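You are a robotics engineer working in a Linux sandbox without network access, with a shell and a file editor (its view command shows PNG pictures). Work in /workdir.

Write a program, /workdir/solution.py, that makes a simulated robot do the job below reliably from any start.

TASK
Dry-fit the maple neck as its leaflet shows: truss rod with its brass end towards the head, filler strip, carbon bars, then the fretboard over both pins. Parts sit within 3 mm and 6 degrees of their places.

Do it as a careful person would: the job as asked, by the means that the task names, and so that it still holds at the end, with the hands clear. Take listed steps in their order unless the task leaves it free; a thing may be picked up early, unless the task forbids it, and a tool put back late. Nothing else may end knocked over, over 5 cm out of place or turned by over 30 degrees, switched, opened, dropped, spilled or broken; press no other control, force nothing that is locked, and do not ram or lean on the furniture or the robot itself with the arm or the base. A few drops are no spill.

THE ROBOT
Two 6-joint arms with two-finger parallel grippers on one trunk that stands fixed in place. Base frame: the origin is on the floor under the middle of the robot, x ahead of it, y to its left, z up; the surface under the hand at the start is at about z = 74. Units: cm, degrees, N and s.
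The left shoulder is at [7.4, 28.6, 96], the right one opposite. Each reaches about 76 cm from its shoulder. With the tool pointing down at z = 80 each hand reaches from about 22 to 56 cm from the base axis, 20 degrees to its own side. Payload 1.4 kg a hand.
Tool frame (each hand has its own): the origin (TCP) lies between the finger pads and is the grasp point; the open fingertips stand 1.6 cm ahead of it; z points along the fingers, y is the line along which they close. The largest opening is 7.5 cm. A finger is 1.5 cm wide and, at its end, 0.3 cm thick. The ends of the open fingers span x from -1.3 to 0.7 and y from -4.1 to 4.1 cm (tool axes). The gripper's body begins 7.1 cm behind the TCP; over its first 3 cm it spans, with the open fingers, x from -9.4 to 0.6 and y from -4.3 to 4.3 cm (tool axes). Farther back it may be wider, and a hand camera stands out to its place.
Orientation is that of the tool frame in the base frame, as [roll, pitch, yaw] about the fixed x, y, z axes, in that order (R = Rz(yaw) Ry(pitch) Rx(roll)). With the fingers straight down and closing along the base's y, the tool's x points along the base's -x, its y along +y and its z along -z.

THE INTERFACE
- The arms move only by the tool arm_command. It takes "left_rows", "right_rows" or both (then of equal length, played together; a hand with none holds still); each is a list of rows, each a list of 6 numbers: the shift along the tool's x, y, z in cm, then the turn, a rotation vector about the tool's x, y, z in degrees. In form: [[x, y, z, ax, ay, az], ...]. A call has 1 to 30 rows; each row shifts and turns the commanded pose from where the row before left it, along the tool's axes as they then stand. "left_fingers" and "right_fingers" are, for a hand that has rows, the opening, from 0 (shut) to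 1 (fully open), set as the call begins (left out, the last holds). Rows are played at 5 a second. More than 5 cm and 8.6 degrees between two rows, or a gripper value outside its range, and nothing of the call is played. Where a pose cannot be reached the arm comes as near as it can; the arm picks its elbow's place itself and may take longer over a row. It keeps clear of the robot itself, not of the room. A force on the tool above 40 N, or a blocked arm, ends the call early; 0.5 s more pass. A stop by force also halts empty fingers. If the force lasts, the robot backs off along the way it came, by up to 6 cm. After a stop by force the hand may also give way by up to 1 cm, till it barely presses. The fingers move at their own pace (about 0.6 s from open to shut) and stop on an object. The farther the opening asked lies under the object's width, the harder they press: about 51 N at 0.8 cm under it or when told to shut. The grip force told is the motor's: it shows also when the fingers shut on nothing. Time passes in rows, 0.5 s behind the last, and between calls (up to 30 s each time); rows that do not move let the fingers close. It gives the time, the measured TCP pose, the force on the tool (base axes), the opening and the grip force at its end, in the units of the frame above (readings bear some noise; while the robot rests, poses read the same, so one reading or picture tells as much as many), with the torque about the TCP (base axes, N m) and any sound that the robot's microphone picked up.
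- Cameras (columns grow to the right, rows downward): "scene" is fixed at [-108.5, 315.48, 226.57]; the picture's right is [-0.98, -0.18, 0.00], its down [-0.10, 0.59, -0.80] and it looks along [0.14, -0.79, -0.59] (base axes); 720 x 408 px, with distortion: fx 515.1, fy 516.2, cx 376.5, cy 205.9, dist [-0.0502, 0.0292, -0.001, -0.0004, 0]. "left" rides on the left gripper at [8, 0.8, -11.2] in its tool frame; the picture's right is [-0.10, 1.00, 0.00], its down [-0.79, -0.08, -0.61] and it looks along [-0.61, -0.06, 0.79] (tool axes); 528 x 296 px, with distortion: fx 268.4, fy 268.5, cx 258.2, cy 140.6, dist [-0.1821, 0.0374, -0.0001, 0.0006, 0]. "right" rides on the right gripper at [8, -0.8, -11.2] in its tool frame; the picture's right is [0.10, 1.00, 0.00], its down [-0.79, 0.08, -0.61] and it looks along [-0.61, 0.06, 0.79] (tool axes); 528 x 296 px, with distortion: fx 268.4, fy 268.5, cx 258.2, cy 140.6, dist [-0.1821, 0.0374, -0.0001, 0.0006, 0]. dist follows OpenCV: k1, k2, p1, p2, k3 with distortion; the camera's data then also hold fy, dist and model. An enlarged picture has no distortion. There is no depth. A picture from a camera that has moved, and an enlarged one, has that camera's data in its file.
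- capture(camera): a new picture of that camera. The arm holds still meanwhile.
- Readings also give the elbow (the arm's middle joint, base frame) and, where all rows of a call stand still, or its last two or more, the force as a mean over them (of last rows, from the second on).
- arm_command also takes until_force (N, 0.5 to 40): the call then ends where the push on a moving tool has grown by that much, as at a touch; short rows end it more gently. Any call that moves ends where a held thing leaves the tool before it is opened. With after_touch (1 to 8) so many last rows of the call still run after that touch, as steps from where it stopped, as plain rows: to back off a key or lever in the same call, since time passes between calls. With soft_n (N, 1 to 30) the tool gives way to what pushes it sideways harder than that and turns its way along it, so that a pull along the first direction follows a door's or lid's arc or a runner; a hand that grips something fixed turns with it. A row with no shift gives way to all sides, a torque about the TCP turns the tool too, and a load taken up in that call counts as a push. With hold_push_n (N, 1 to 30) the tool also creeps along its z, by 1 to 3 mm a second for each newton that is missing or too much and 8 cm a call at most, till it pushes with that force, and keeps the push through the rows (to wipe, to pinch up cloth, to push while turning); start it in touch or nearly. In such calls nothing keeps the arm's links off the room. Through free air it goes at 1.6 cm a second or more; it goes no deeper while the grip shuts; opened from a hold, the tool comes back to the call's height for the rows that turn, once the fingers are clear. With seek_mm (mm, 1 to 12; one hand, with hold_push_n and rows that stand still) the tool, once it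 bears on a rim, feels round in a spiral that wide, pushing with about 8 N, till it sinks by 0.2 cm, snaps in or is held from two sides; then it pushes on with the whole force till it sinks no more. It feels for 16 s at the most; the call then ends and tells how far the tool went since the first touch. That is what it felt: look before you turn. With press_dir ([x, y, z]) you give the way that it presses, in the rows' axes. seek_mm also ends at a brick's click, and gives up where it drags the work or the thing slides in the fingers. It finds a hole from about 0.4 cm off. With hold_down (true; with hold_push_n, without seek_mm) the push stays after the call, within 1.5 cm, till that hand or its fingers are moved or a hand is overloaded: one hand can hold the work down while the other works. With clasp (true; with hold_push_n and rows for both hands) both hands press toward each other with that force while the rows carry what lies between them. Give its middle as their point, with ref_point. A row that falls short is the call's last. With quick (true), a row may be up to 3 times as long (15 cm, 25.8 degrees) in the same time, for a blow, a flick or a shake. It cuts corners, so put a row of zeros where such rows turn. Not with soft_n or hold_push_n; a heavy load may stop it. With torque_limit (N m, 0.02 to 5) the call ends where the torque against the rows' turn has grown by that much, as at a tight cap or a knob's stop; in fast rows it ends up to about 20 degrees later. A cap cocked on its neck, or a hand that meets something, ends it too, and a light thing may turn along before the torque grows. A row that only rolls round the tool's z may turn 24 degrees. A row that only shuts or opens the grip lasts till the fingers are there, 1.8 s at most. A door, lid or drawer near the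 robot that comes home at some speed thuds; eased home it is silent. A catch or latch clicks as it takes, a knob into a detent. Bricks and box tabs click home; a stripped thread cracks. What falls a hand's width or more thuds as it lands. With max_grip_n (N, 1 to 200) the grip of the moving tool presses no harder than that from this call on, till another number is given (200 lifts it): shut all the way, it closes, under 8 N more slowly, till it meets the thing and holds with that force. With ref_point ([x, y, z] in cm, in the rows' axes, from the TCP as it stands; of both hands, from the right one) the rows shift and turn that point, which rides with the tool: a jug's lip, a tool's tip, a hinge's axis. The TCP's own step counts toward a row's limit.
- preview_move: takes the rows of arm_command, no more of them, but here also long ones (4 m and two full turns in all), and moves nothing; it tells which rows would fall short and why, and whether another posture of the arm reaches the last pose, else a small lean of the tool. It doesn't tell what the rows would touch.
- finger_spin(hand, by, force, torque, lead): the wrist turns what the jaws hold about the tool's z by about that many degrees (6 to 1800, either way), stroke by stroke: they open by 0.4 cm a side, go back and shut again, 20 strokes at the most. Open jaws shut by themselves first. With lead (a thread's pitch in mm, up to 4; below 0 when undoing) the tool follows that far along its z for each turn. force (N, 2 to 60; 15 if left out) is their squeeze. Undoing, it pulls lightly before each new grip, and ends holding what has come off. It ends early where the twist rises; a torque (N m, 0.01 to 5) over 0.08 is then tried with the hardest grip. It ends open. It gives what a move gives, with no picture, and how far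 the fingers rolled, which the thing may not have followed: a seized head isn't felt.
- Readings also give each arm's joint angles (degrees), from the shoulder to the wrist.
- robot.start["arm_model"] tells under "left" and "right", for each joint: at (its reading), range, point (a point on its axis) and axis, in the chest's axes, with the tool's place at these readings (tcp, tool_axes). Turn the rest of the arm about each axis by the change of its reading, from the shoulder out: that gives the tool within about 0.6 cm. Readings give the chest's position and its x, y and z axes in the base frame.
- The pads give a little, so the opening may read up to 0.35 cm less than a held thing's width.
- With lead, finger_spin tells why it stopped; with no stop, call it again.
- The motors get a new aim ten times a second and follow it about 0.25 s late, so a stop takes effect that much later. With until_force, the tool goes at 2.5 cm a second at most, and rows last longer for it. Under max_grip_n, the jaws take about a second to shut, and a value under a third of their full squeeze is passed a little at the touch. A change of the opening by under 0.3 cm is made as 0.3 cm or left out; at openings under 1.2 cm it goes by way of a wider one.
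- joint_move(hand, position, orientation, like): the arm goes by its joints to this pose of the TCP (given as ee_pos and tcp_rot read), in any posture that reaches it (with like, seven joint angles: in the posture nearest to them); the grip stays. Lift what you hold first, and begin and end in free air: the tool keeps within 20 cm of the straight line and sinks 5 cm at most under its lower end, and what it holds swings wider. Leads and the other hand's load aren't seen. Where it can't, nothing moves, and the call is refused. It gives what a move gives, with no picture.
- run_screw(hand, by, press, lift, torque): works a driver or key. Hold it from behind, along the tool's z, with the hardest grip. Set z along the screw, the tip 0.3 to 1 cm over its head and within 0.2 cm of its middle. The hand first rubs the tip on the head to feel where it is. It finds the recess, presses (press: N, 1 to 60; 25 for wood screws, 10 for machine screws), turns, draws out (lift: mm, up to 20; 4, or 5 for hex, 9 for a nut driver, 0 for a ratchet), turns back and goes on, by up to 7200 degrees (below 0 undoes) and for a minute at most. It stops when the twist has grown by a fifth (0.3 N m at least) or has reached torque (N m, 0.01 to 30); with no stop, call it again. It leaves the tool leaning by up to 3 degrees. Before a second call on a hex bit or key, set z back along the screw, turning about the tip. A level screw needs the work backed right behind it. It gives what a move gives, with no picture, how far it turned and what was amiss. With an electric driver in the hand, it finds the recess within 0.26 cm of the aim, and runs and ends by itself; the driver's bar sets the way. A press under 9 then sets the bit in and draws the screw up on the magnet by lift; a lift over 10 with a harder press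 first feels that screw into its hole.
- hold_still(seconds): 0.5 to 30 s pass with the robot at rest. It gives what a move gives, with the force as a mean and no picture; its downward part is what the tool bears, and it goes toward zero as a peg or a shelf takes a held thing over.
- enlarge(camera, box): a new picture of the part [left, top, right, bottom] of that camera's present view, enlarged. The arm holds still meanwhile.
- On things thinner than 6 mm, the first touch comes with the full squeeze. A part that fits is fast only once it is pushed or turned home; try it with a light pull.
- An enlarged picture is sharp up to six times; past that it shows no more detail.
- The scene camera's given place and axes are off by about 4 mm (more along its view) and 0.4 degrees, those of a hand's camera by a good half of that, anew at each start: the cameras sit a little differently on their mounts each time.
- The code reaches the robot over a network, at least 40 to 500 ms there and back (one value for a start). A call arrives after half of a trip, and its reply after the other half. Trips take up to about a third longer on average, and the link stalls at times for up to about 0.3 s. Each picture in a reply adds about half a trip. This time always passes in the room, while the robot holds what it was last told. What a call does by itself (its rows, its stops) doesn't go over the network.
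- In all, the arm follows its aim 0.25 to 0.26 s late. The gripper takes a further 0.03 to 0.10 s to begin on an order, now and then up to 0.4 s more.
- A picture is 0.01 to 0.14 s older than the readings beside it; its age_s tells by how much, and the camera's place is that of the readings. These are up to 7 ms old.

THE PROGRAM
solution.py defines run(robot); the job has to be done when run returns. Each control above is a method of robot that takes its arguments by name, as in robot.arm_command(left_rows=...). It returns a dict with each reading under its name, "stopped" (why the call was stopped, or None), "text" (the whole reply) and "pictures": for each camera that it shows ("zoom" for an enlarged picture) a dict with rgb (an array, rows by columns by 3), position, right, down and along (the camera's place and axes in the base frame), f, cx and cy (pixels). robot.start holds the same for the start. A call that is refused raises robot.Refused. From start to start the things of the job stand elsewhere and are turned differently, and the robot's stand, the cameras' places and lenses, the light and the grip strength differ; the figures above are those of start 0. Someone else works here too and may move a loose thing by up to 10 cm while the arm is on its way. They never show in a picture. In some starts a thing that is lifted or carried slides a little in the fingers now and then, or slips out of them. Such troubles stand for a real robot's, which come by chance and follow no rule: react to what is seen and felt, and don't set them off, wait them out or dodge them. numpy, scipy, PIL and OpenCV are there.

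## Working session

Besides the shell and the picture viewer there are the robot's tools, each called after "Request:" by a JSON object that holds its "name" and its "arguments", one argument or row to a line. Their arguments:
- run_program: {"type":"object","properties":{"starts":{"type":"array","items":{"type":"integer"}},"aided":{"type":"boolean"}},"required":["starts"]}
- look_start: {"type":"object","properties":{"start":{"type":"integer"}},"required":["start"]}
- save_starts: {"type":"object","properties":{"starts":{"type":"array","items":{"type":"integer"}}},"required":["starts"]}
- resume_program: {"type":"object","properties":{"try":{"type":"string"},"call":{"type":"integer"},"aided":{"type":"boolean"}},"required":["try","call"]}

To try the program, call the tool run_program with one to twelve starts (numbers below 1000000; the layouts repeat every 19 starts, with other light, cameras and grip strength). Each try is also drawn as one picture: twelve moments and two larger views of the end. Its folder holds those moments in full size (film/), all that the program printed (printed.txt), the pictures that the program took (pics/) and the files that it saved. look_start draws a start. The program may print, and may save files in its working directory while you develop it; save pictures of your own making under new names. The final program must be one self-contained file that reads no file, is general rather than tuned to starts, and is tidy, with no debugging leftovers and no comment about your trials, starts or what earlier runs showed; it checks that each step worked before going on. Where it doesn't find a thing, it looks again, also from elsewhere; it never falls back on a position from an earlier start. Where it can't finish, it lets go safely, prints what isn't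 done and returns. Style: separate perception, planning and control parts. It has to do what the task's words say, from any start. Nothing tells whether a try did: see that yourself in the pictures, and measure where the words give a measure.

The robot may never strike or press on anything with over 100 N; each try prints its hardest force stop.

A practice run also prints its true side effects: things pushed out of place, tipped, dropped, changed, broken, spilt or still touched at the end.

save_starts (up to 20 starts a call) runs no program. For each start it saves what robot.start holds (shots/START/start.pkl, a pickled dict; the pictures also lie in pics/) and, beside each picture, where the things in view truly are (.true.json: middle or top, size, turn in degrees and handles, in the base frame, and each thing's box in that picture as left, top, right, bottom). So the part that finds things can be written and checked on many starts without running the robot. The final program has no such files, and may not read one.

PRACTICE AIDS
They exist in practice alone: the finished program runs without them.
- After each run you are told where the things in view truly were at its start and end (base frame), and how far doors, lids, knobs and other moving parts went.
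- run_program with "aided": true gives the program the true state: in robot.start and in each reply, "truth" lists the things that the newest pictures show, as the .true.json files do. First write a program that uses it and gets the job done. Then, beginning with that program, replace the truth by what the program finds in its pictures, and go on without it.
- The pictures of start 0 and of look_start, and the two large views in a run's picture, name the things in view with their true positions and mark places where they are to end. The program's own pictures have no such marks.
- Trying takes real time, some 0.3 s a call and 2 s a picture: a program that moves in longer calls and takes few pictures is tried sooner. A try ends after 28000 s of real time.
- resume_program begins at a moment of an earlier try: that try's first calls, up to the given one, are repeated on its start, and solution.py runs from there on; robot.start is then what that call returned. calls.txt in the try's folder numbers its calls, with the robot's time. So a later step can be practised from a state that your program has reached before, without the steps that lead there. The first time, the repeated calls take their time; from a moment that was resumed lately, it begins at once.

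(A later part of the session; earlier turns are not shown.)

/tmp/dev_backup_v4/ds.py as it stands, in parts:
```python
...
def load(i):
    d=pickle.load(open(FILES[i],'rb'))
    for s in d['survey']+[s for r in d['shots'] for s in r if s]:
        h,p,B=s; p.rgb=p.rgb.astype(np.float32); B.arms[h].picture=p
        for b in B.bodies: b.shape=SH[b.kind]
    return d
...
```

```bash
cd /workdir; sed -n 300,382p dev/c9_job.py; cat dev/ends.py
```

```text
    def standing(self):
        """For the underside's leading end, middle and other end: the offset from its place, and the height over the neck."""
        pose = inverse(self.belief.pose(self.neck)) @ self.belief.pose(self.part)
        return apply(pose, self.marks) - (self.marks + self.part.seat) * (1, 1, 0)

    def off(self, where):
        """The shift that is still needed to get to where: the leading end's x, y, z and the middle's y, z."""
        return where - self.standing().ravel()[[0, 1, 2, 4, 5]]

    def slanted(self, where):
        """The part's pose when it has got to where."""
        x, _, end, y, middle = where
        pitch = (middle - end) / (self.marks[0, 0] - self.marks[1, 0])
        shift = (*self.part.seat[:2] + (x, y), middle + pitch * self.marks[1, 0])
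        return self.belief.pose(self.neck) @ frame(shift, pitch * Y_AXIS) @ frame(self.part.height * Z_AXIS)

    def posture_for(self, where, height=0):
        return self.planner.over(self.hand, self.slanted(where) @ inverse(self.belief.local(self.part)), height)

    def tips_below(self):
        """How far the lowest fingertip reaches below the part's underside."""
        half = self.belief.arms[self.hand].gap / 2
        tips = apply(inverse(self.belief.local(self.part)), [(x, y, TIP_Z) for x in TIP_X for y in (-half, half)])
        return -tips[:, 2].min() - self.part.height

    def measure(self):
        self.check_hold()
        verdicts = [self.peek(), self.watch(self.watcher, self.end, 14)]
        if ABSENT in verdicts:
            self.belief.loosen(self.part, (0.8, 0.05, 0.2, 1, 3, 0.5))
            self.look_closely()
            verdicts = [self.peek(), self.watch(self.watcher, self.end, 14)]
        say(caller(), ''.join('-' if v is None else 'nesW'[v] for v in verdicts), self.standing().ravel())
        if not any(verdicts):
            raise Trouble(f"the {self.part.name} does not show in the fingers")

    def carry(self, where):
        """Brings the part over its place, and the watcher beside it."""
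        dipped = np.subtract(where, (0, 0, 1.5, 0, 0))
        postures = np.array([self.posture_for(where, 3.5), self.posture_for(where), self.posture_for(dipped)])
        self.driver.travel(self.hand, postures[0])
        self.check_hold()
        self.post(self.watcher, self.slanted(where), self.end, postures)
        self.belief.loosen(self.part, (0.3, 0.02, 0.05, 0.5, 1.0, 0.2))
        self.look_closely()

    def hover(self, where):
        for _ in range(4):
            self.driver.approach(self.hand, self.posture_for(where))
            self.measure()
            if (np.abs(self.off(where)) < (0.35, 0.35, 0.45, 0.25, 0.35)).all():
                break

    def steer(self, shift, tolerance, sways=np.zeros((1, 5))):
        """Shifts the leading end and the middle by so much, with these sways on the way."""
        points = apply(self.belief.pose(self.part), self.marks[:2])
        onward = self.planner.small_step(self.hand, points, shift, tolerance)
        aside = [self.planner.small_step(self.hand, points, sway, tolerance, True) for sway in sways]
        self.driver.step_by(self.hand, np.outer(np.linspace(0, 1, len(sways) + 1)[1:], onward) + aside)
        self.belief.loosen(self.part, (0.08, 0.01, 0.04, 0.3, 0.4, 0.1))
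        self.measure()

    def settle(self, where, tolerance, within):
        """Steers toward where till the part is within so much of it, and tells whether it got there."""
        for _ in range(4):
            if (np.abs(self.off(where)) < within).all():
                break
            self.steer(self.off(where), tolerance)
        return (np.abs(self.off(where)) < within).all()

    def withdraw(self):
        self.driver.lift(self.hand, 2.5)
        self.belief.loosen(self.part, (0.1, 0.01, 0.05, 0.3, 1.0, 0.1))
        self.measure()

    def let_go(self):
        self.driver.relax(self.hand)
        self.belief.hand_over(self.part, None)
        self.driver.fingers(self.hand, self.belief.arms[self.hand].gap + 0.9 + 0.2 * self.part.width)
        self.driver.lift(self.hand, 6)
        self.driver.fingers(self.hand, FULL_GAP)

    def lay_down(self):
import sys,re,glob,cv2,numpy as np
rows=[]
for d in sorted(glob.glob(f'/workdir/runs/{sys.argv[1]}_start*'))[int(sys.argv[2]):int(sys.argv[3])]:
    L=[l.split() for l in open(d+'/calls.txt') if l[0].isdigit()]
    s=''.join({'arm_command':'a','capture':'c','enlarge':'e','joint_move':'J'}.get(l[3],'?') for l in L)
    P=[p for p in sorted(glob.glob(d+'/pics/*.png')) if '/000_' not in p]
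    idx=[i for i,c in enumerate(s) if c in 'ce']; assert len(P)==len(idx),(len(P),len(idx)); pic=dict(zip(idx,P))
    M=[m for m in re.finditer('aaaaca?cea?ce',s)]
    ims=[]
    for m in (M[0],M[3]):
        for i in range(m.start(),m.end()):
            if s[i]=='e':
                im=cv2.resize(cv2.imread(pic[i]),(480,270),interpolation=cv2.INTER_AREA); cv2.putText(im,f'{d[-3:]} #{i+1}',(4,18),0,.6,(0,255,255),2); ims.append(im)
    rows.append(np.hstack(ims))
cv2.imwrite('/workdir/v/'+sys.argv[4],np.vstack(rows))
```

```bash
cd /workdir; cat dev/harness.py; cat dev/tr.py; ls runs/058_start236
```

```text
import pickle,time,os,sys,traceback
import numpy as np, cv2
import core
from core import *
from dbg import *
np.set_printoptions(suppress=True,linewidth=170,precision=2)
class Rec:
    def __init__(s,robot): s.r=robot; s.start=robot.start; s.Refused=robot.Refused; s.log=[]; s.clock=0
    def __getattr__(s,n):
        def f(**k):
            r=getattr(s.r,n)(**k); s.clock=r.get('clock',s.clock); e=dict(r)
            if 'pictures' in e: e['pictures']={c:{**p,'rgb':cv2.imencode('.png',np.asarray(p['rgb']))[1]} for c,p in e['pictures'].items()}
            s.log.append((n,k,e)); s.last=r
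            if r.get('sound') or (n=='arm_command' and any(w in r['text'] for w in('sound','short','thud'))): print('   TEXT',[l for l in r['text'].split('\n') if any(w in l for w in('sound','short','thud'))])
            return r
        return f
    def save(s): pickle.dump((dict(s.start),s.log),open('rec.pkl','wb'))
def load(path):
    st,log=pickle.load(open(path,'rb'))
    for n,k,e in log:
        for p in e.get('pictures',{}).values(): p['rgb']=cv2.imdecode(p['rgb'],1)
    return st,log
class Replay:
    def __init__(s,path): s.start,s.log=load(path); s.i=0; s.Refused=ValueError; s.clock=0
    def __getattr__(s,n):
        def f(**k):
            if s.i>=len(s.log): raise SystemExit('replay over')
            m,kk,e=s.log[s.i]; s.i+=1
            if m!=n: raise SystemExit(f'replay diverged at {s.i}: {m} vs {n}')
            s.clock=e.get('clock',s.clock); s.last=e; return e
        return f
    def save(s): pass
class Dbg: n=0; cur=None; robot=None; dir='dbg'
def flush():
    c=Dbg.cur
    if c: cv2.imwrite(f'{Dbg.dir}/{c["n"]:03d}.jpg',overlay(c['p'],c['S'],1,c['t'])); print('   pic',c['t']+c['x'])
    Dbg.cur=None
def say(*a): flush(); print('[%5.1f]'%Dbg.robot.clock,*a,flush=True)
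def tell(*a): say(*a); print('[%5.1f]'%Dbg.robot.clock,*a,file=Dbg.out)
def caller():
    f=sys._getframe(2); n=[]
    while f and f.f_code.co_name not in('run','fit'): n.append(f.f_code.co_name); f=f.f_back
    return '/'.join(x for x in n[::-1] if x!='steer')
def install(robot,d='dbg'):
    Dbg.robot=robot; Dbg.dir=d; os.makedirs(d,exist_ok=True); core.say=say; core.tell=tell; core.caller=caller
    take,match,absorb,follow=Belief.take,Belief.match,Belief.absorb,Driver.follow
    def t(s,h,data):
        flush(); p=take(s,h,data); Dbg.n+=1; Dbg.cur=dict(n=Dbg.n,p=p,S=[],t=f'{Dbg.n} {h[0]} z{p.focal[0]/268:.1f}',x=''); return p
    def m(s,h,b,*a,**k):
        r=match(s,h,b,*a,**k); c=Dbg.cur
        if c and r is not None and r.picture is c['p'] and len(c['S'])<8: c['S'].append(r); c['t']+=f' {b.kind[:4]} {r.count}/{r.quality:.2f}'+(f'/{r.end_quality:.2f}' if r.end_quality>=0 and b.kind!='neck' else '')
        return r
    def ab(s,h,b,sm):
        T0=s.relative(h,b)[0]; tool=inverse(T0)@inverse(s.mount(h)); absorb(s,h,b,sm); d=inverse(T0)@s.relative(h,b)[0]
        q=np.zeros(3) if b.holder else tool[:3,3]; e=apply(d,q)-q; w=np.degrees(turn_of(d))
        if Dbg.cur and (abs(e).max()>.12 or abs(w).max()>.35): Dbg.cur['x']+=f' |{b.name.split()[-1][:4]} {e} {w}'
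    def fo(s,h,P,speed,*a,**k):
        flush(); q0=s.belief.joints(h)
        try: return follow(s,h,P,speed,*a,**k)
        finally:
            A=s.belief.arms[h]; q=s.belief.joints(h); e=A.chain.forward(q)[:3,3]-A.chain.forward(np.array(P[-1]))[:3,3]
            if hasattr(robot,'last'): print(f'   go {h[0]} {robot.clock:.0f}s #{len(robot.log)}',A.told[:3,3].round(1),'dq',np.degrees(P[-1]-q0).round(1),'eq',np.degrees(q-P[-1]).round(1),'e',e,'F',robot.last.get(h+'_ft_force'),'gap',A.gap)
    Belief.take,Belief.match,Belief.absorb,Driver.follow=t,m,ab,fo
def main(robot,fn,d='dbg'):
    r=robot if isinstance(robot,Replay) else Rec(robot); install(r,d); t=time.time(); Dbg.out=sys.stdout
    if not isinstance(robot,Replay): sys.stdout=open('log.txt','w')
    try: fn(r)
    except BaseException as e: say(traceback.format_exc()); tb=traceback.extract_tb(e.__traceback__); tell('EXC',repr(e),[(f.name,f.lineno) for f in tb[-6:]])
    flush(); r.save(); sys.stdout.flush(); sys.stdout=Dbg.out; print('real',round(time.time()-t),'sim',r.clock,'at',time.strftime('%H:%M:%S'))
import sys,pickle
st,log=pickle.load(open(f'/workdir/runs/{sys.argv[1]}/rec.pkl','rb'))
last={}
for i,(n,k,e) in enumerate(log):
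    for t in e.get('truth',[]):
        nm=t['name']
        if not any(w in nm for w in sys.argv[2:]): continue
        key=(tuple(t['centre']),t['yaw'],t['tilt'],tuple(t['foot_top_z']))
        if key not in last.setdefault(nm,[])[-3:]: print(i+1,e.get('clock'),nm,*key)
        last[nm].append(key)
calls.txt
dbg
film
film.png
log.txt
pics
printed.txt
rec.pkl
solution.py
```

```bash
cd /workdir; cat > dev/seat.py <<'EOF'
"""Last true place of each strip in the neck frame, for aided runs: python3 dev/seat.py RUN"""
import sys,pickle,glob,numpy as np
LAY={0:(44,0,-90),1:(38.2,-31.1,-135),2:(49,-10,-90),3:(49,-5,-90),4:(38.2,17,-45),6:(45.2,17,-45),7:(45.2,17,-45),5:(54,-10,-90),18:(54,-10,-90),8:(54,0,-90),9:(54,0,-90),17:(54,0,-90),10:(44,-15,-90),11:(49,0,-90),12:(44,-10,-90),15:(44,-10,-90),13:(49,-5,-90),16:(49,-5,-90),14:(44,-5,-90)}
for d in sorted(glob.glob(f'/workdir/runs/{sys.argv[1]}_start*')):
    n=int(d.split('start')[1]); x,y,a=LAY[n%19]; a=np.radians(a); R=np.array([[np.cos(a),np.sin(a)],[-np.sin(a),np.cos(a)]])
    st,log=pickle.load(open(d+'/rec.pkl','rb')); last={}
    for i,(_,k,e) in enumerate(log):
        for t in e.get('truth',[]):
            nm=t['name']
            if not any(w in nm for w in('truss','filler','bar')): continue
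            p=R@(np.array(t['centre'][:2])-(x,y))
            if t['centre'][2]>77.6 or abs(p[1])>2.2: continue
            key=nm.split()[-1][:3]+('' if 'bar' not in nm else '+' if p[1]>0 else '-')
            last[key]=f"{key}({p[0]:.2f} {p[1]:.2f} {t['centre'][2]:.1f} t{t['tilt']:.0f} y{(t['yaw']-np.degrees(a)+180)%360-180:.0f})"
    print(n,*[last.get(k,k+'?') for k in('rod','str','bar+','bar-')])
EOF
python3 dev/seat.py 058
```

```text
228 rod(1.10 -0.00 76.3 t0 y0) str(-0.10 0.00 77.1 t0 y0) bar+(0.10 1.40 76.9 t0 y0) bar-(-0.10 -1.40 76.9 t0 y0)
229 rod(1.13 -0.00 76.3 t0 y0) str(-0.07 0.07 77.1 t0 y0) bar+(0.00 1.41 76.9 t0 y0) bar-(-0.00 -1.41 76.9 t0 y0)
230 rod(1.20 -0.00 76.3 t0 y0) str(-0.10 0.00 77.1 t0 y0) bar+(-0.10 1.30 76.9 t0 y0) bar-(-0.10 -1.40 76.9 t0 y0)
231 rod(1.10 -0.00 76.3 t0 y0) str(0.00 0.00 77.1 t0 y0) bar+(-0.10 1.40 76.9 t0 y0) bar-(-0.10 -1.40 76.9 t0 y0)
232 rod(1.06 -0.07 76.3 t0 y0) str(0.00 0.00 77.1 t0 y0) bar+(0.07 1.34 76.9 t0 y0) bar-(0.07 -1.48 76.9 t0 y0)
233 rod(1.10 -0.00 76.3 t0 y0) str(0.10 -0.00 77.1 t0 y0) bar+(-0.10 1.40 76.9 t0 y0) bar-(0.10 -1.40 76.9 t0 y0)
234 rod(1.13 -0.00 76.3 t0 y0) str(0.00 0.00 77.1 t0 y0) bar+(0.14 1.41 76.9 t0 y0) bar-(0.14 -1.41 76.9 t0 y0)
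235 rod(1.20 0.07 76.3 t0 y0) str(0.00 0.00 77.1 t0 y0) bar+(0.14 1.41 76.9 t0 y0) bar-(0.14 -1.41 76.9 t0 y0)
236 rod(1.20 -0.00 76.3 t0 y0) str(0.00 0.00 77.1 t0 y0) bar+(0.00 1.40 76.9 t0 y0) bar-(-0.10 -1.40 76.9 t0 y0)
237 rod(1.10 -0.00 76.3 t0 y0) str(-0.20 0.00 77.1 t0 y0) bar+(0.10 1.40 76.9 t0 y0) bar-(0.10 -1.40 76.9 t0 y0)
```

Request:
{"name": "run_program", "arguments": {
  "starts": [238,239,240,241,242,243,244,245,246,247,248,249],
  "aided": true
}}

```text
start 238: the program ran to its end; ended at 897 s after 694 calls; force stops 0; side effects: none; picture: runs/059_start238/film.png
truly, at the start (base frame, cm): truss rod middle [31.8, -23.0, 75.7], turned -95.0 degrees; mahogany filler strip middle [25.8, -22.5, 75.5], turned -95.0 degrees; carbon bar middle [28.8, -22.9, 75.7], turned -95.0 degrees; carbon bar middle [34.7, -24.1, 75.7], turned -95.0 degrees; slotted fretboard middle [56.1, -12.9, 75.5], turned -88.0 degrees; strip rest middle [30.3, -22.6, 74.7], turned -95.0 degrees; tuner bushing middle [26.5, 20.5, 75.6], turned -5.0 degrees; tuner bushing middle [26.5, 23.7, 75.6], turned -22.0 degrees; tuner bushing middle [26.5, 26.9, 75.6], turned -39.0 degrees; bushing block middle [26.5, 28.5, 74.8], turned -90.0 degrees; slotted bone nut middle [31.8, 28.5, 74.5], turned -86.0 degrees; fretboard rest middle [56.1, -12.9, 74.6], turned -88.0 degrees; tuner bushing middle [26.5, 30.1, 75.6], turned -56.0 degrees; tuner bushing middle [26.5, 33.3, 75.6], turned -73.0 degrees; tuner bushing middle [26.5, 36.5, 75.6], turned -90.0 degrees
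truly, at the end (base frame, cm): slotted fretboard middle [44.0, -15.0, 77.7], turned -90.0 degrees; bushing block middle [26.5, 28.5, 74.8], turned -90.0 degrees; strip rest middle [30.3, -22.6, 74.7], turned -94.0 degrees; neck rest middle [54.0, 47.7, 75.0], turned -90.0 degrees; fretted mahogany neck middle [54.0, 48.5, 77.3], turned -90.0 degrees; fretboard rest middle [56.1, -12.9, 74.6], turned -88.0 degrees
[ 40.0] TROUBLE the right arm did not finish a move: stopped in row 10 (right hand): the held thing left the tool; the commanded pose is now the measured one
[102.8] TROUBLE the right arm did not finish a move: stopped in row 8 (right hand): the held thing left the tool; the commanded pose is now the measured one
[167.9] TROUBLE the fingers did not get to the truss rod
[209.6] DRAG right -10.75 [-0.05  0.1   1.9 ] 180.0
[286.8] PASS truss rod right True
[361.0] retry rod
[376.9] retry rod
[390.9] retry rod
[393.3] TROUBLE the truss rod did not go into its channel
[427.8] rod l there True proud [] []
[507.4] filler r there True proud [] [-0.08 -0.06]
[590.3] bar r there True proud [] []
[623.1] TROUBLE the second carbon bar was not found
[685.1] PASS second carbon bar right True
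[766.5] retry bar
[799.4] bar l there True proud [] []
[890.7] left True [-0.01  0.01  0.09 -0.01 -0.    0.05 -0.01 -0.02  0.01]
real 1219 sim 896.7 at 13:50:45

start 239: the program ran to its end; ended at 384 s after 367 calls; force stops 0; side effects: none; picture: runs/059_start239/film.png
truly, at the start (base frame, cm): truss rod middle [35.1, 2.3, 75.7], turned -91.0 degrees; mahogany filler strip middle [29.1, 2.4, 75.5], turned -91.0 degrees; carbon bar middle [32.1, 2.3, 75.7], turned -91.0 degrees; carbon bar middle [38.1, 1.4, 75.7], turned -91.0 degrees; slotted fretboard middle [60.6, -7.2, 75.5], turned -88.0 degrees; strip rest middle [33.6, 2.7, 74.7], turned -91.0 degrees; tuner bushing middle [31.5, 35.5, 75.6], turned -5.0 degrees; tuner bushing middle [31.5, 38.7, 75.6], turned -22.0 degrees; tuner bushing middle [31.5, 41.9, 75.6], turned -39.0 degrees; bushing block middle [31.5, 43.5, 74.8], turned -90.0 degrees; slotted bone nut middle [36.8, 43.5, 74.5], turned -86.0 degrees; tuner bushing middle [31.5, 45.1, 75.6], turned -56.0 degrees; fretboard rest middle [60.6, -7.2, 74.6], turned -88.0 degrees; tuner bushing middle [31.5, 48.3, 75.6], turned -73.0 degrees; tuner bushing middle [31.5, 51.5, 75.6], turned -90.0 degrees
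truly, at the end (base frame, cm): truss rod middle [49.0, -1.2, 76.3], turned -90.0 degrees; slotted fretboard middle [49.0, -0.1, 77.7], turned -90.0 degrees; bushing block middle [31.5, 43.5, 74.8], turned -90.0 degrees; strip rest middle [33.4, 2.7, 74.7], turned -91.0 degrees; gold tuner middle [33.6, 64.4, 76.0], turned -95.0 degrees; fretboard rest middle [60.6, -7.2, 74.6], turned -88.0 degrees
[ 72.5] rod r there True proud [] []
[115.3] retry filler
[149.7] filler l there True proud [] [0.06 0.04]
[211.3] bar l there True proud [] []
[273.3] bar l there True proud [] []
[378.7] left True [ 0.06 -0.03  0.08  0.06  0.01  0.07  0.06  0.04  0.06]
real 617 sim 383.9 at 13:40:10

start 240: the program ran to its end; ended at 464 s after 323 calls; force stops 0; side effects: none; picture: runs/059_start240/film.png
truly, at the start (base frame, cm): truss rod middle [30.3, -17.3, 75.7], turned -91.0 degrees; mahogany filler strip middle [24.3, -17.1, 75.5], turned -91.0 degrees; carbon bar middle [27.3, -17.3, 75.7], turned -91.0 degrees; carbon bar middle [33.3, -18.2, 75.7], turned -91.0 degrees; slotted fretboard middle [55.8, -10.9, 75.5], turned -89.0 degrees; strip rest middle [28.8, -16.9, 74.7], turned -91.0 degrees; tuner bushing middle [26.5, 25.5, 75.6], turned -5.0 degrees; tuner bushing middle [26.5, 28.7, 75.6], turned -22.0 degrees; fretboard rest middle [55.8, -10.9, 74.6], turned -89.0 degrees; tuner bushing middle [26.5, 31.9, 75.6], turned -39.0 degrees; bushing block middle [26.5, 33.5, 74.8], turned -90.0 degrees; slotted bone nut middle [31.8, 33.5, 74.5], turned -86.0 degrees; tuner bushing middle [26.5, 35.1, 75.6], turned -56.0 degrees
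truly, at the end (base frame, cm): slotted fretboard middle [44.1, -10.0, 77.7], turned -90.0 degrees; bushing block middle [26.5, 33.5, 74.8], turned -90.0 degrees; strip rest middle [28.8, -16.9, 74.7], turned -92.0 degrees; fretboard rest middle [55.8, -10.9, 74.6], turned -89.0 degrees; neck rest middle [54.0, 52.6, 75.0], turned -90.0 degrees; fretted mahogany neck middle [54.0, 53.4, 77.3], turned -90.0 degrees
[ 82.7] rod r there True proud [] []
[178.7] filler r there True proud [] [-0.14 -0.16]
[265.2] bar r there True proud [] []
[316.3] retry bar
[355.0] bar r there True proud [] []
[458.0] left True [-0.02  0.05  0.08 -0.02  0.06  0.06 -0.02  0.07  0.04]
real 653 sim 464.3 at 13:40:49

start 241: the program ran to its end; ended at 410 s after 375 calls; force stops 0; side effects: none; picture: runs/059_start241/film.png
truly, at the start (base frame, cm): truss rod middle [36.8, 0.3, 75.7], turned -89.0 degrees; mahogany filler strip middle [30.8, 0.3, 75.5], turned -89.0 degrees; carbon bar middle [33.8, 0.2, 75.7], turned -89.0 degrees; carbon bar middle [39.9, -0.6, 75.7], turned -89.0 degrees; slotted fretboard middle [61.4, -9.4, 75.5], turned -92.0 degrees; strip rest middle [35.3, 0.6, 74.7], turned -89.0 degrees; tuner bushing middle [31.5, 30.5, 75.6], turned -5.0 degrees; tuner bushing middle [31.5, 33.7, 75.6], turned -22.0 degrees; tuner bushing middle [31.5, 36.9, 75.6], turned -39.0 degrees; bushing block middle [31.5, 38.5, 74.8], turned -90.0 degrees; tuner bushing middle [31.5, 40.1, 75.6], turned -56.0 degrees; slotted bone nut middle [36.8, 38.5, 74.5], turned -86.0 degrees; tuner bushing middle [31.5, 43.3, 75.6], turned -73.0 degrees; tuner bushing middle [31.5, 46.5, 75.6], turned -90.0 degrees; fretboard rest middle [61.4, -9.4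, 74.6], turned -92.0 degrees
truly, at the end (base frame, cm): slotted fretboard middle [49.0, -5.1, 77.7], turned -90.0 degrees; bushing block middle [31.5, 38.5, 74.8], turned -90.0 degrees; gold tuner middle [33.6, 53.5, 76.0], turned -90.0 degrees; strip rest middle [35.0, 0.5, 74.7], turned -88.0 degrees; gold tuner middle [33.6, 59.4, 76.0], turned -95.0 degrees; gold tuner middle [33.7, 64.8, 76.0], turned -78.0 degrees; fretboard rest middle [61.4, -9.4, 74.6], turned -92.0 degrees
[ 73.2] rod r there True proud [] []
[129.3] retry filler
[146.9] retry filler
[188.5] filler r there True proud [] [-0.04 -0.04]
[248.4] bar r there True proud [] []
[311.0] bar r there True proud [] []
[404.2] left True [ 0.07  0.02  0.07  0.07  0.    0.09  0.07 -0.01  0.1 ]
real 639 sim 409.8 at 13:40:34

start 242: the program ran to its end; ended at 391 s after 341 calls; force stops 0; side effects: none; picture: runs/059_start242/film.png
truly, at the start (base frame, cm): truss rod middle [30.5, -7.9, 75.7], turned -97.0 degrees; mahogany filler strip middle [24.6, -7.1, 75.5], turned -97.0 degrees; carbon bar middle [27.6, -7.6, 75.7], turned -97.0 degrees; carbon bar middle [33.4, -9.2, 75.7], turned -97.0 degrees; slotted fretboard middle [56.1, -4.4, 75.5], turned -90.0 degrees; strip rest middle [29.1, -7.4, 74.7], turned -97.0 degrees; tuner bushing middle [26.5, 30.5, 75.6], turned -5.0 degrees; tuner bushing middle [26.5, 33.7, 75.6], turned -22.0 degrees; tuner bushing middle [26.5, 36.9, 75.6], turned -39.0 degrees; fretboard rest middle [56.1, -4.4, 74.6], turned -90.0 degrees; bushing block middle [26.5, 38.5, 74.8], turned -90.0 degrees; slotted bone nut middle [31.8, 38.5, 74.5], turned -86.0 degrees; tuner bushing middle [26.5, 40.1, 75.6], turned -56.0 degrees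; neck leaflet middle [72.3, -11.2, 87.3], turned -92.0 degrees
truly, at the end (base frame, cm): slotted fretboard middle [44.0, -5.0, 77.7], turned -90.0 degrees; bushing block middle [26.5, 38.5, 74.8], turned -90.0 degrees; strip rest middle [28.9, -7.4, 74.7], turned -97.0 degrees; gold tuner middle [28.6, 53.5, 76.0], turned -90.0 degrees; gold tuner middle [28.6, 59.4, 76.0], turned -95.0 degrees; fretboard rest middle [56.1, -4.4, 74.6], turned -90.0 degrees; gold tuner middle [28.7, 64.8, 76.0], turned -78.0 degrees
[ 76.9] rod r there True proud [] []
[148.8] filler l there True proud [] [0.16 0.18]
[213.2] bar r there True proud [] []
[265.8] retry bar
[299.0] bar r there True proud [] []
[385.9] left True [-0.03 -0.    0.12 -0.03 -0.02  0.09 -0.03 -0.03  0.05]
real 605 sim 391.1 at 13:40:01

start 243: the program ran to its end; ended at 436 s after 393 calls; force stops 0; side effects: none; picture: runs/059_start243/film.png
truly, at the start (base frame, cm): truss rod middle [31.9, -14.9, 75.7], turned -86.0 degrees; mahogany filler strip middle [25.9, -15.3, 75.5], turned -86.0 degrees; carbon bar middle [28.9, -15.2, 75.7], turned -86.0 degrees; carbon bar middle [34.9, -15.6, 75.7], turned -86.0 degrees; slotted fretboard middle [54.6, -18.1, 75.5], turned -88.0 degrees; strip rest middle [30.4, -14.7, 74.7], turned -86.0 degrees; tuner bushing middle [26.5, 25.5, 75.6], turned -5.0 degrees; tuner bushing middle [26.5, 28.7, 75.6], turned -22.0 degrees; fretboard rest middle [54.6, -18.1, 74.6], turned -88.0 degrees; tuner bushing middle [26.5, 31.9, 75.6], turned -39.0 degrees; bushing block middle [26.5, 33.5, 74.8], turned -90.0 degrees; slotted bone nut middle [31.8, 33.5, 74.5], turned -86.0 degrees; tuner bushing middle [26.5, 35.1, 75.6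], turned -56.0 degrees; tuner bushing middle [26.5, 38.3, 75.6], turned -73.0 degrees
truly, at the end (base frame, cm): slotted fretboard middle [44.0, -10.0, 77.7], turned -90.0 degrees; bushing block middle [26.5, 33.5, 74.8], turned -90.0 degrees; strip rest middle [29.9, -14.7, 74.7], turned -86.0 degrees; fretboard rest middle [54.6, -18.1, 74.6], turned -88.0 degrees; neck rest middle [54.0, 52.7, 75.0], turned -90.0 degrees; fretted mahogany neck middle [54.0, 53.5, 77.3], turned -90.0 degrees
[ 53.9] retry rod
[ 90.4] rod r there True proud [] []
[152.4] retry filler
[170.3] retry filler
[204.4] filler r there True proud [] [-0.08 -0.08]
[262.2] retry bar
[292.3] bar r there True proud [] []
[355.2] bar r there True proud [] []
[430.5] left True [ 0.03 -0.05  0.08  0.03  0.02  0.06  0.03  0.08  0.04]
real 722 sim 435.6 at 13:41:28

start 244: the program ran to its end; ended at 395 s after 347 calls; force stops 0; side effects: none; picture: runs/059_start244/film.png
truly, at the start (base frame, cm): truss rod middle [36.8, -11.9, 75.7], turned -93.0 degrees; mahogany filler strip middle [30.8, -11.5, 75.5], turned -93.0 degrees; carbon bar middle [33.8, -11.8, 75.7], turned -93.0 degrees; carbon bar middle [39.8, -13.0, 75.7], turned -93.0 degrees; slotted fretboard middle [60.1, -13.4, 75.5], turned -92.0 degrees; strip rest middle [35.3, -11.5, 74.7], turned -93.0 degrees; tuner bushing middle [31.5, 30.5, 75.6], turned -5.0 degrees; tuner bushing middle [31.5, 33.7, 75.6], turned -22.0 degrees; tuner bushing middle [31.5, 36.9, 75.6], turned -39.0 degrees; bushing block middle [31.5, 38.5, 74.8], turned -90.0 degrees; tuner bushing middle [31.5, 40.1, 75.6], turned -56.0 degrees; slotted bone nut middle [36.8, 38.5, 74.5], turned -86.0 degrees; fretboard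 rest middle [60.1, -13.4, 74.6], turned -92.0 degrees; tuner bushing middle [31.5, 43.3, 75.6], turned -73.0 degrees
truly, at the end (base frame, cm): truss rod middle [49.0, -6.1, 76.3], turned -90.0 degrees; slotted fretboard middle [49.0, -5.0, 77.7], turned -90.0 degrees; bushing block middle [31.5, 38.5, 74.8], turned -90.0 degrees; strip rest middle [34.9, -11.5, 74.7], turned -93.0 degrees; fretboard rest middle [60.0, -13.4, 74.6], turned -92.0 degrees
[ 75.6] rod r there True proud [] []
[141.6] filler r there True proud [] [-0.08 -0.08]
[201.5] bar r there True proud [] []
[247.9] retry bar
[282.3] bar r there True proud [] []
[388.9] left True [0.02 0.01 0.1  0.02 0.01 0.07 0.02 0.01 0.04]
real 599 sim 394.7 at 13:40:25

start 245: the program ran to its end; ended at 499 s after 407 calls; force stops 0; side effects: none; picture: runs/059_start245/film.png
truly, at the start (base frame, cm): truss rod middle [41.5, -9.5, 75.7], turned -88.0 degrees; mahogany filler strip middle [35.5, -9.6, 75.5], turned -88.0 degrees; carbon bar middle [38.5, -9.6, 75.7], turned -88.0 degrees; carbon bar middle [44.5, -10.2, 75.7], turned -88.0 degrees; slotted fretboard middle [64.7, -0.4, 75.5], turned -90.0 degrees; strip rest middle [40.0, -9.2, 74.7], turned -88.0 degrees; tuner bushing middle [36.5, 35.5, 75.6], turned -5.0 degrees; tuner bushing middle [36.5, 38.7, 75.6], turned -22.0 degrees; fretboard rest middle [64.7, -0.4, 74.6], turned -90.0 degrees; tuner bushing middle [36.5, 41.9, 75.6], turned -39.0 degrees
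truly, at the end (base frame, cm): slotted fretboard middle [54.1, 0.0, 77.7], turned -90.0 degrees; bushing block middle [36.5, 43.5, 74.8], turned -90.0 degrees; strip rest middle [39.1, -9.3, 74.7], turned -88.0 degrees
[ 77.2] rod r there True proud [] []
[154.5] filler r there True proud [] [-0.04 -0.04]
[197.8] retry bar
[213.0] retry bar
[245.6] bar r there True proud [] []
[312.9] bar r there True proud [] []
[402.1] left True [ 2.15 -0.54  0.7   2.15 -0.58  0.38  2.15 -0.62  0.06]
[458.7] retry board
[493.2] left True [0.04 0.07 0.04 0.04 0.05 0.06 0.04 0.04 0.08]
real 767 sim 499.3 at 13:42:12

start 246: the program ran to its end; ended at 601 s after 452 calls; force stops 0; side effects: none; picture: runs/059_start246/film.png
truly, at the start (base frame, cm): truss rod middle [39.9, -10.4, 75.7], turned -86.0 degrees; mahogany filler strip middle [33.9, -10.8, 75.5], turned -86.0 degrees; carbon bar middle [36.9, -10.7, 75.7], turned -86.0 degrees; carbon bar middle [42.9, -11.0, 75.7], turned -86.0 degrees; slotted fretboard middle [65.9, -14.7, 75.5], turned -87.0 degrees; strip rest middle [38.3, -10.1, 74.7], turned -86.0 degrees; tuner bushing middle [36.5, 25.5, 75.6], turned -5.0 degrees; tuner bushing middle [36.5, 28.7, 75.6], turned -22.0 degrees; tuner bushing middle [36.5, 31.9, 75.6], turned -39.0 degrees; bushing block middle [36.5, 33.5, 74.8], turned -90.0 degrees; tuner bushing middle [36.5, 35.1, 75.6], turned -56.0 degrees; slotted bone nut middle [41.8, 33.5, 74.5], turned -86.0 degrees; tuner bushing middle [36.5, 38.3, 75.6], turned -73.0 degrees; tuner bushing middle [36.5, 41.5, 75.6], turned -90.0 degrees
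truly, at the end (base frame, cm): slotted fretboard middle [54.1, -10.0, 77.7], turned -90.0 degrees; bushing block middle [36.5, 33.5, 74.8], turned -90.0 degrees; strip rest middle [38.1, -10.2, 74.7], turned -86.0 degrees
[ 90.3] rod r there True proud [] []
[149.8] retry filler
[171.9] retry filler
[215.8] filler r there True proud [] [-0.08 -0.1 ]
[290.4] bar r there True proud [] []
[365.2] bar r there True proud [] []
[442.8] TROUBLE the right arm did not finish a move: stopped in row 7 (right hand): the held thing left the tool; the commanded pose is now the measured one
[546.9] retry board
[593.6] left True [-0.04  0.    0.13 -0.03  0.04  0.09 -0.03  0.07  0.04]
real 880 sim 600.5 at 13:44:06

start 247: the program ran to its end; ended at 511 s after 323 calls; force stops 0; side effects: none; picture: runs/059_start247/film.png
truly, at the start (base frame, cm): truss rod middle [30.7, -10.5, 75.7], turned -96.0 degrees; mahogany filler strip middle [24.7, -9.8, 75.5], turned -96.0 degrees; carbon bar middle [27.7, -10.3, 75.7], turned -96.0 degrees; carbon bar middle [33.6, -11.7, 75.7], turned -96.0 degrees; slotted fretboard middle [56.1, 0.8, 75.5], turned -87.0 degrees; strip rest middle [29.2, -10.0, 74.7], turned -96.0 degrees; tuner bushing middle [26.5, 35.5, 75.6], turned -5.0 degrees; fretboard rest middle [56.1, 0.8, 74.6], turned -87.0 degrees; tuner bushing middle [26.5, 38.7, 75.6], turned -22.0 degrees; tuner bushing middle [26.5, 41.9, 75.6], turned -39.0 degrees; bushing block middle [26.5, 43.5, 74.8], turned -90.0 degrees; slotted bone nut middle [31.8, 43.5, 74.5], turned -86.0 degrees; tuner bushing middle [26.5, 45.1, 75.6], turned -56.0 degrees
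truly, at the end (base frame, cm): slotted fretboard middle [44.0, 0.0, 77.7], turned -90.0 degrees; bushing block middle [26.5, 43.5, 74.8], turned -90.0 degrees; strip rest middle [29.2, -10.0, 74.7], turned -96.0 degrees; fretboard rest middle [55.9, 0.7, 74.6], turned -87.0 degrees
[102.5] rod r there True proud [] []
[201.0] filler r there True proud [] [-0.04 -0.06]
[299.1] bar l there True proud [] []
[391.3] bar l there True proud [] []
[504.4] left True [ 0.06  0.05  0.06  0.05 -0.    0.06  0.05 -0.05  0.05]
real 693 sim 511.1 at 13:41:53

start 248: the program ran to its end; ended at 588 s after 427 calls; force stops 0; side effects: none; picture: runs/059_start248/film.png
truly, at the start (base frame, cm): truss rod middle [31.2, -19.8, 75.7], turned -137.0 degrees; mahogany filler strip middle [27.1, -15.4, 75.5], turned -137.0 degrees; carbon bar middle [29.1, -17.7, 75.7], turned -137.0 degrees; carbon bar middle [32.6, -22.6, 75.7], turned -137.0 degrees; slotted fretboard middle [44.4, -41.7, 75.5], turned -135.0 degrees; strip rest middle [30.4, -18.5, 74.7], turned -137.0 degrees; fretboard rest middle [44.4, -41.7, 74.6], turned -135.0 degrees; tuner bushing middle [50.9, 6.4, 75.6], turned -50.0 degrees; tuner bushing middle [53.2, 8.6, 75.6], turned -67.0 degrees; neck leaflet middle [57.5, -50.6, 87.3], turned -134.0 degrees; tuner bushing middle [55.4, 10.9, 75.6], turned -84.0 degrees; bushing block middle [56.6, 12.0, 74.8], turned -135.0 degrees; tuner bushing middle [57.7, 13.2, 75.6], turned -101.0 degrees; slotted bone nut middle [60.3, 8.3, 74.5], turned -131.0 degrees; tuner bushing middle [60.0, 15.4, 75.6], turned -118.0 degrees
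truly, at the end (base frame, cm): slotted fretboard middle [38.2, -31.2, 77.7], turned -135.0 degrees; strip rest middle [30.4, -18.5, 74.7], turned -136.0 degrees; fretboard rest middle [44.4, -41.7, 74.6], turned -135.0 degrees; tuner bushing middle [50.9, 6.4, 75.6], turned -50.0 degrees; tuner bushing middle [53.2, 8.6, 75.6], turned -67.0 degrees; neck leaflet middle [57.5, -50.6, 87.3], turned -134.0 degrees; tuner bushing middle [55.4, 10.9, 75.6], turned -84.0 degrees; tuner bushing middle [57.7, 13.2, 75.6], turned -101.0 degrees; bushing block middle [56.6, 12.0, 74.8], turned -135.0 degrees; tuner bushing middle [60.0, 15.4, 75.6], turned -118.0 degrees; tuner bushing middle [62.2, 17.7, 75.6], turned -135.0 degrees
[ 89.0] rod r there True proud [] []
[114.1] TROUBLE the right arm did not finish a move: out of reach
[188.3] TROUBLE the right arm did not finish a move: out of reach
[365.0] filler r there True proud [] [0.02 0.02]
[435.8] bar r there True proud [] []
[505.8] bar r there True proud [] []
[579.4] left True [0.05 0.05 0.06 0.05 0.04 0.05 0.05 0.04 0.05]
real 798 sim 588.0 at 13:43:43

start 249: the program ran to its end; ended at 394 s after 339 calls; force stops 0; side effects: none; picture: runs/059_start249/film.png
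truly, at the start (base frame, cm): truss rod middle [35.5, -12.4, 75.7], turned -91.0 degrees; mahogany filler strip middle [29.5, -12.2, 75.5], turned -91.0 degrees; carbon bar middle [32.5, -12.4, 75.7], turned -91.0 degrees; carbon bar middle [38.5, -13.2, 75.7], turned -91.0 degrees; slotted fretboard middle [59.7, -13.9, 75.5], turned -92.0 degrees; strip rest middle [34.0, -12.0, 74.7], turned -91.0 degrees; tuner bushing middle [31.5, 25.5, 75.6], turned -5.0 degrees; tuner bushing middle [31.5, 28.7, 75.6], turned -22.0 degrees; tuner bushing middle [31.5, 31.9, 75.6], turned -39.0 degrees; bushing block middle [31.5, 33.5, 74.8], turned -90.0 degrees; tuner bushing middle [31.5, 35.1, 75.6], turned -56.0 degrees; slotted bone nut middle [36.8, 33.5, 74.5], turned -86.0 degrees; tuner bushing middle [31.5, 38.3, 75.6], turned -73.0 degrees; fretboard rest middle [59.7, -13.9, 74.6], turned -92.0 degrees
truly, at the end (base frame, cm): slotted fretboard middle [49.0, -10.0, 77.7], turned -90.0 degrees; bushing block middle [31.5, 33.5, 74.8], turned -90.0 degrees; strip rest middle [33.7, -12.0, 74.7], turned -91.0 degrees; fretboard rest middle [59.7, -13.9, 74.6], turned -92.0 degrees
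[ 50.6] retry rod
[ 84.6] rod r there True proud [] []
[162.6] filler r there True proud [] [0.08 0.06]
[230.8] bar r there True proud [] []
[295.3] bar r there True proud [] []
[388.4] left True [0.02 0.03 0.1  0.02 0.03 0.08 0.02 0.03 0.07]
real 629 sim 394.3 at 13:39:53
```

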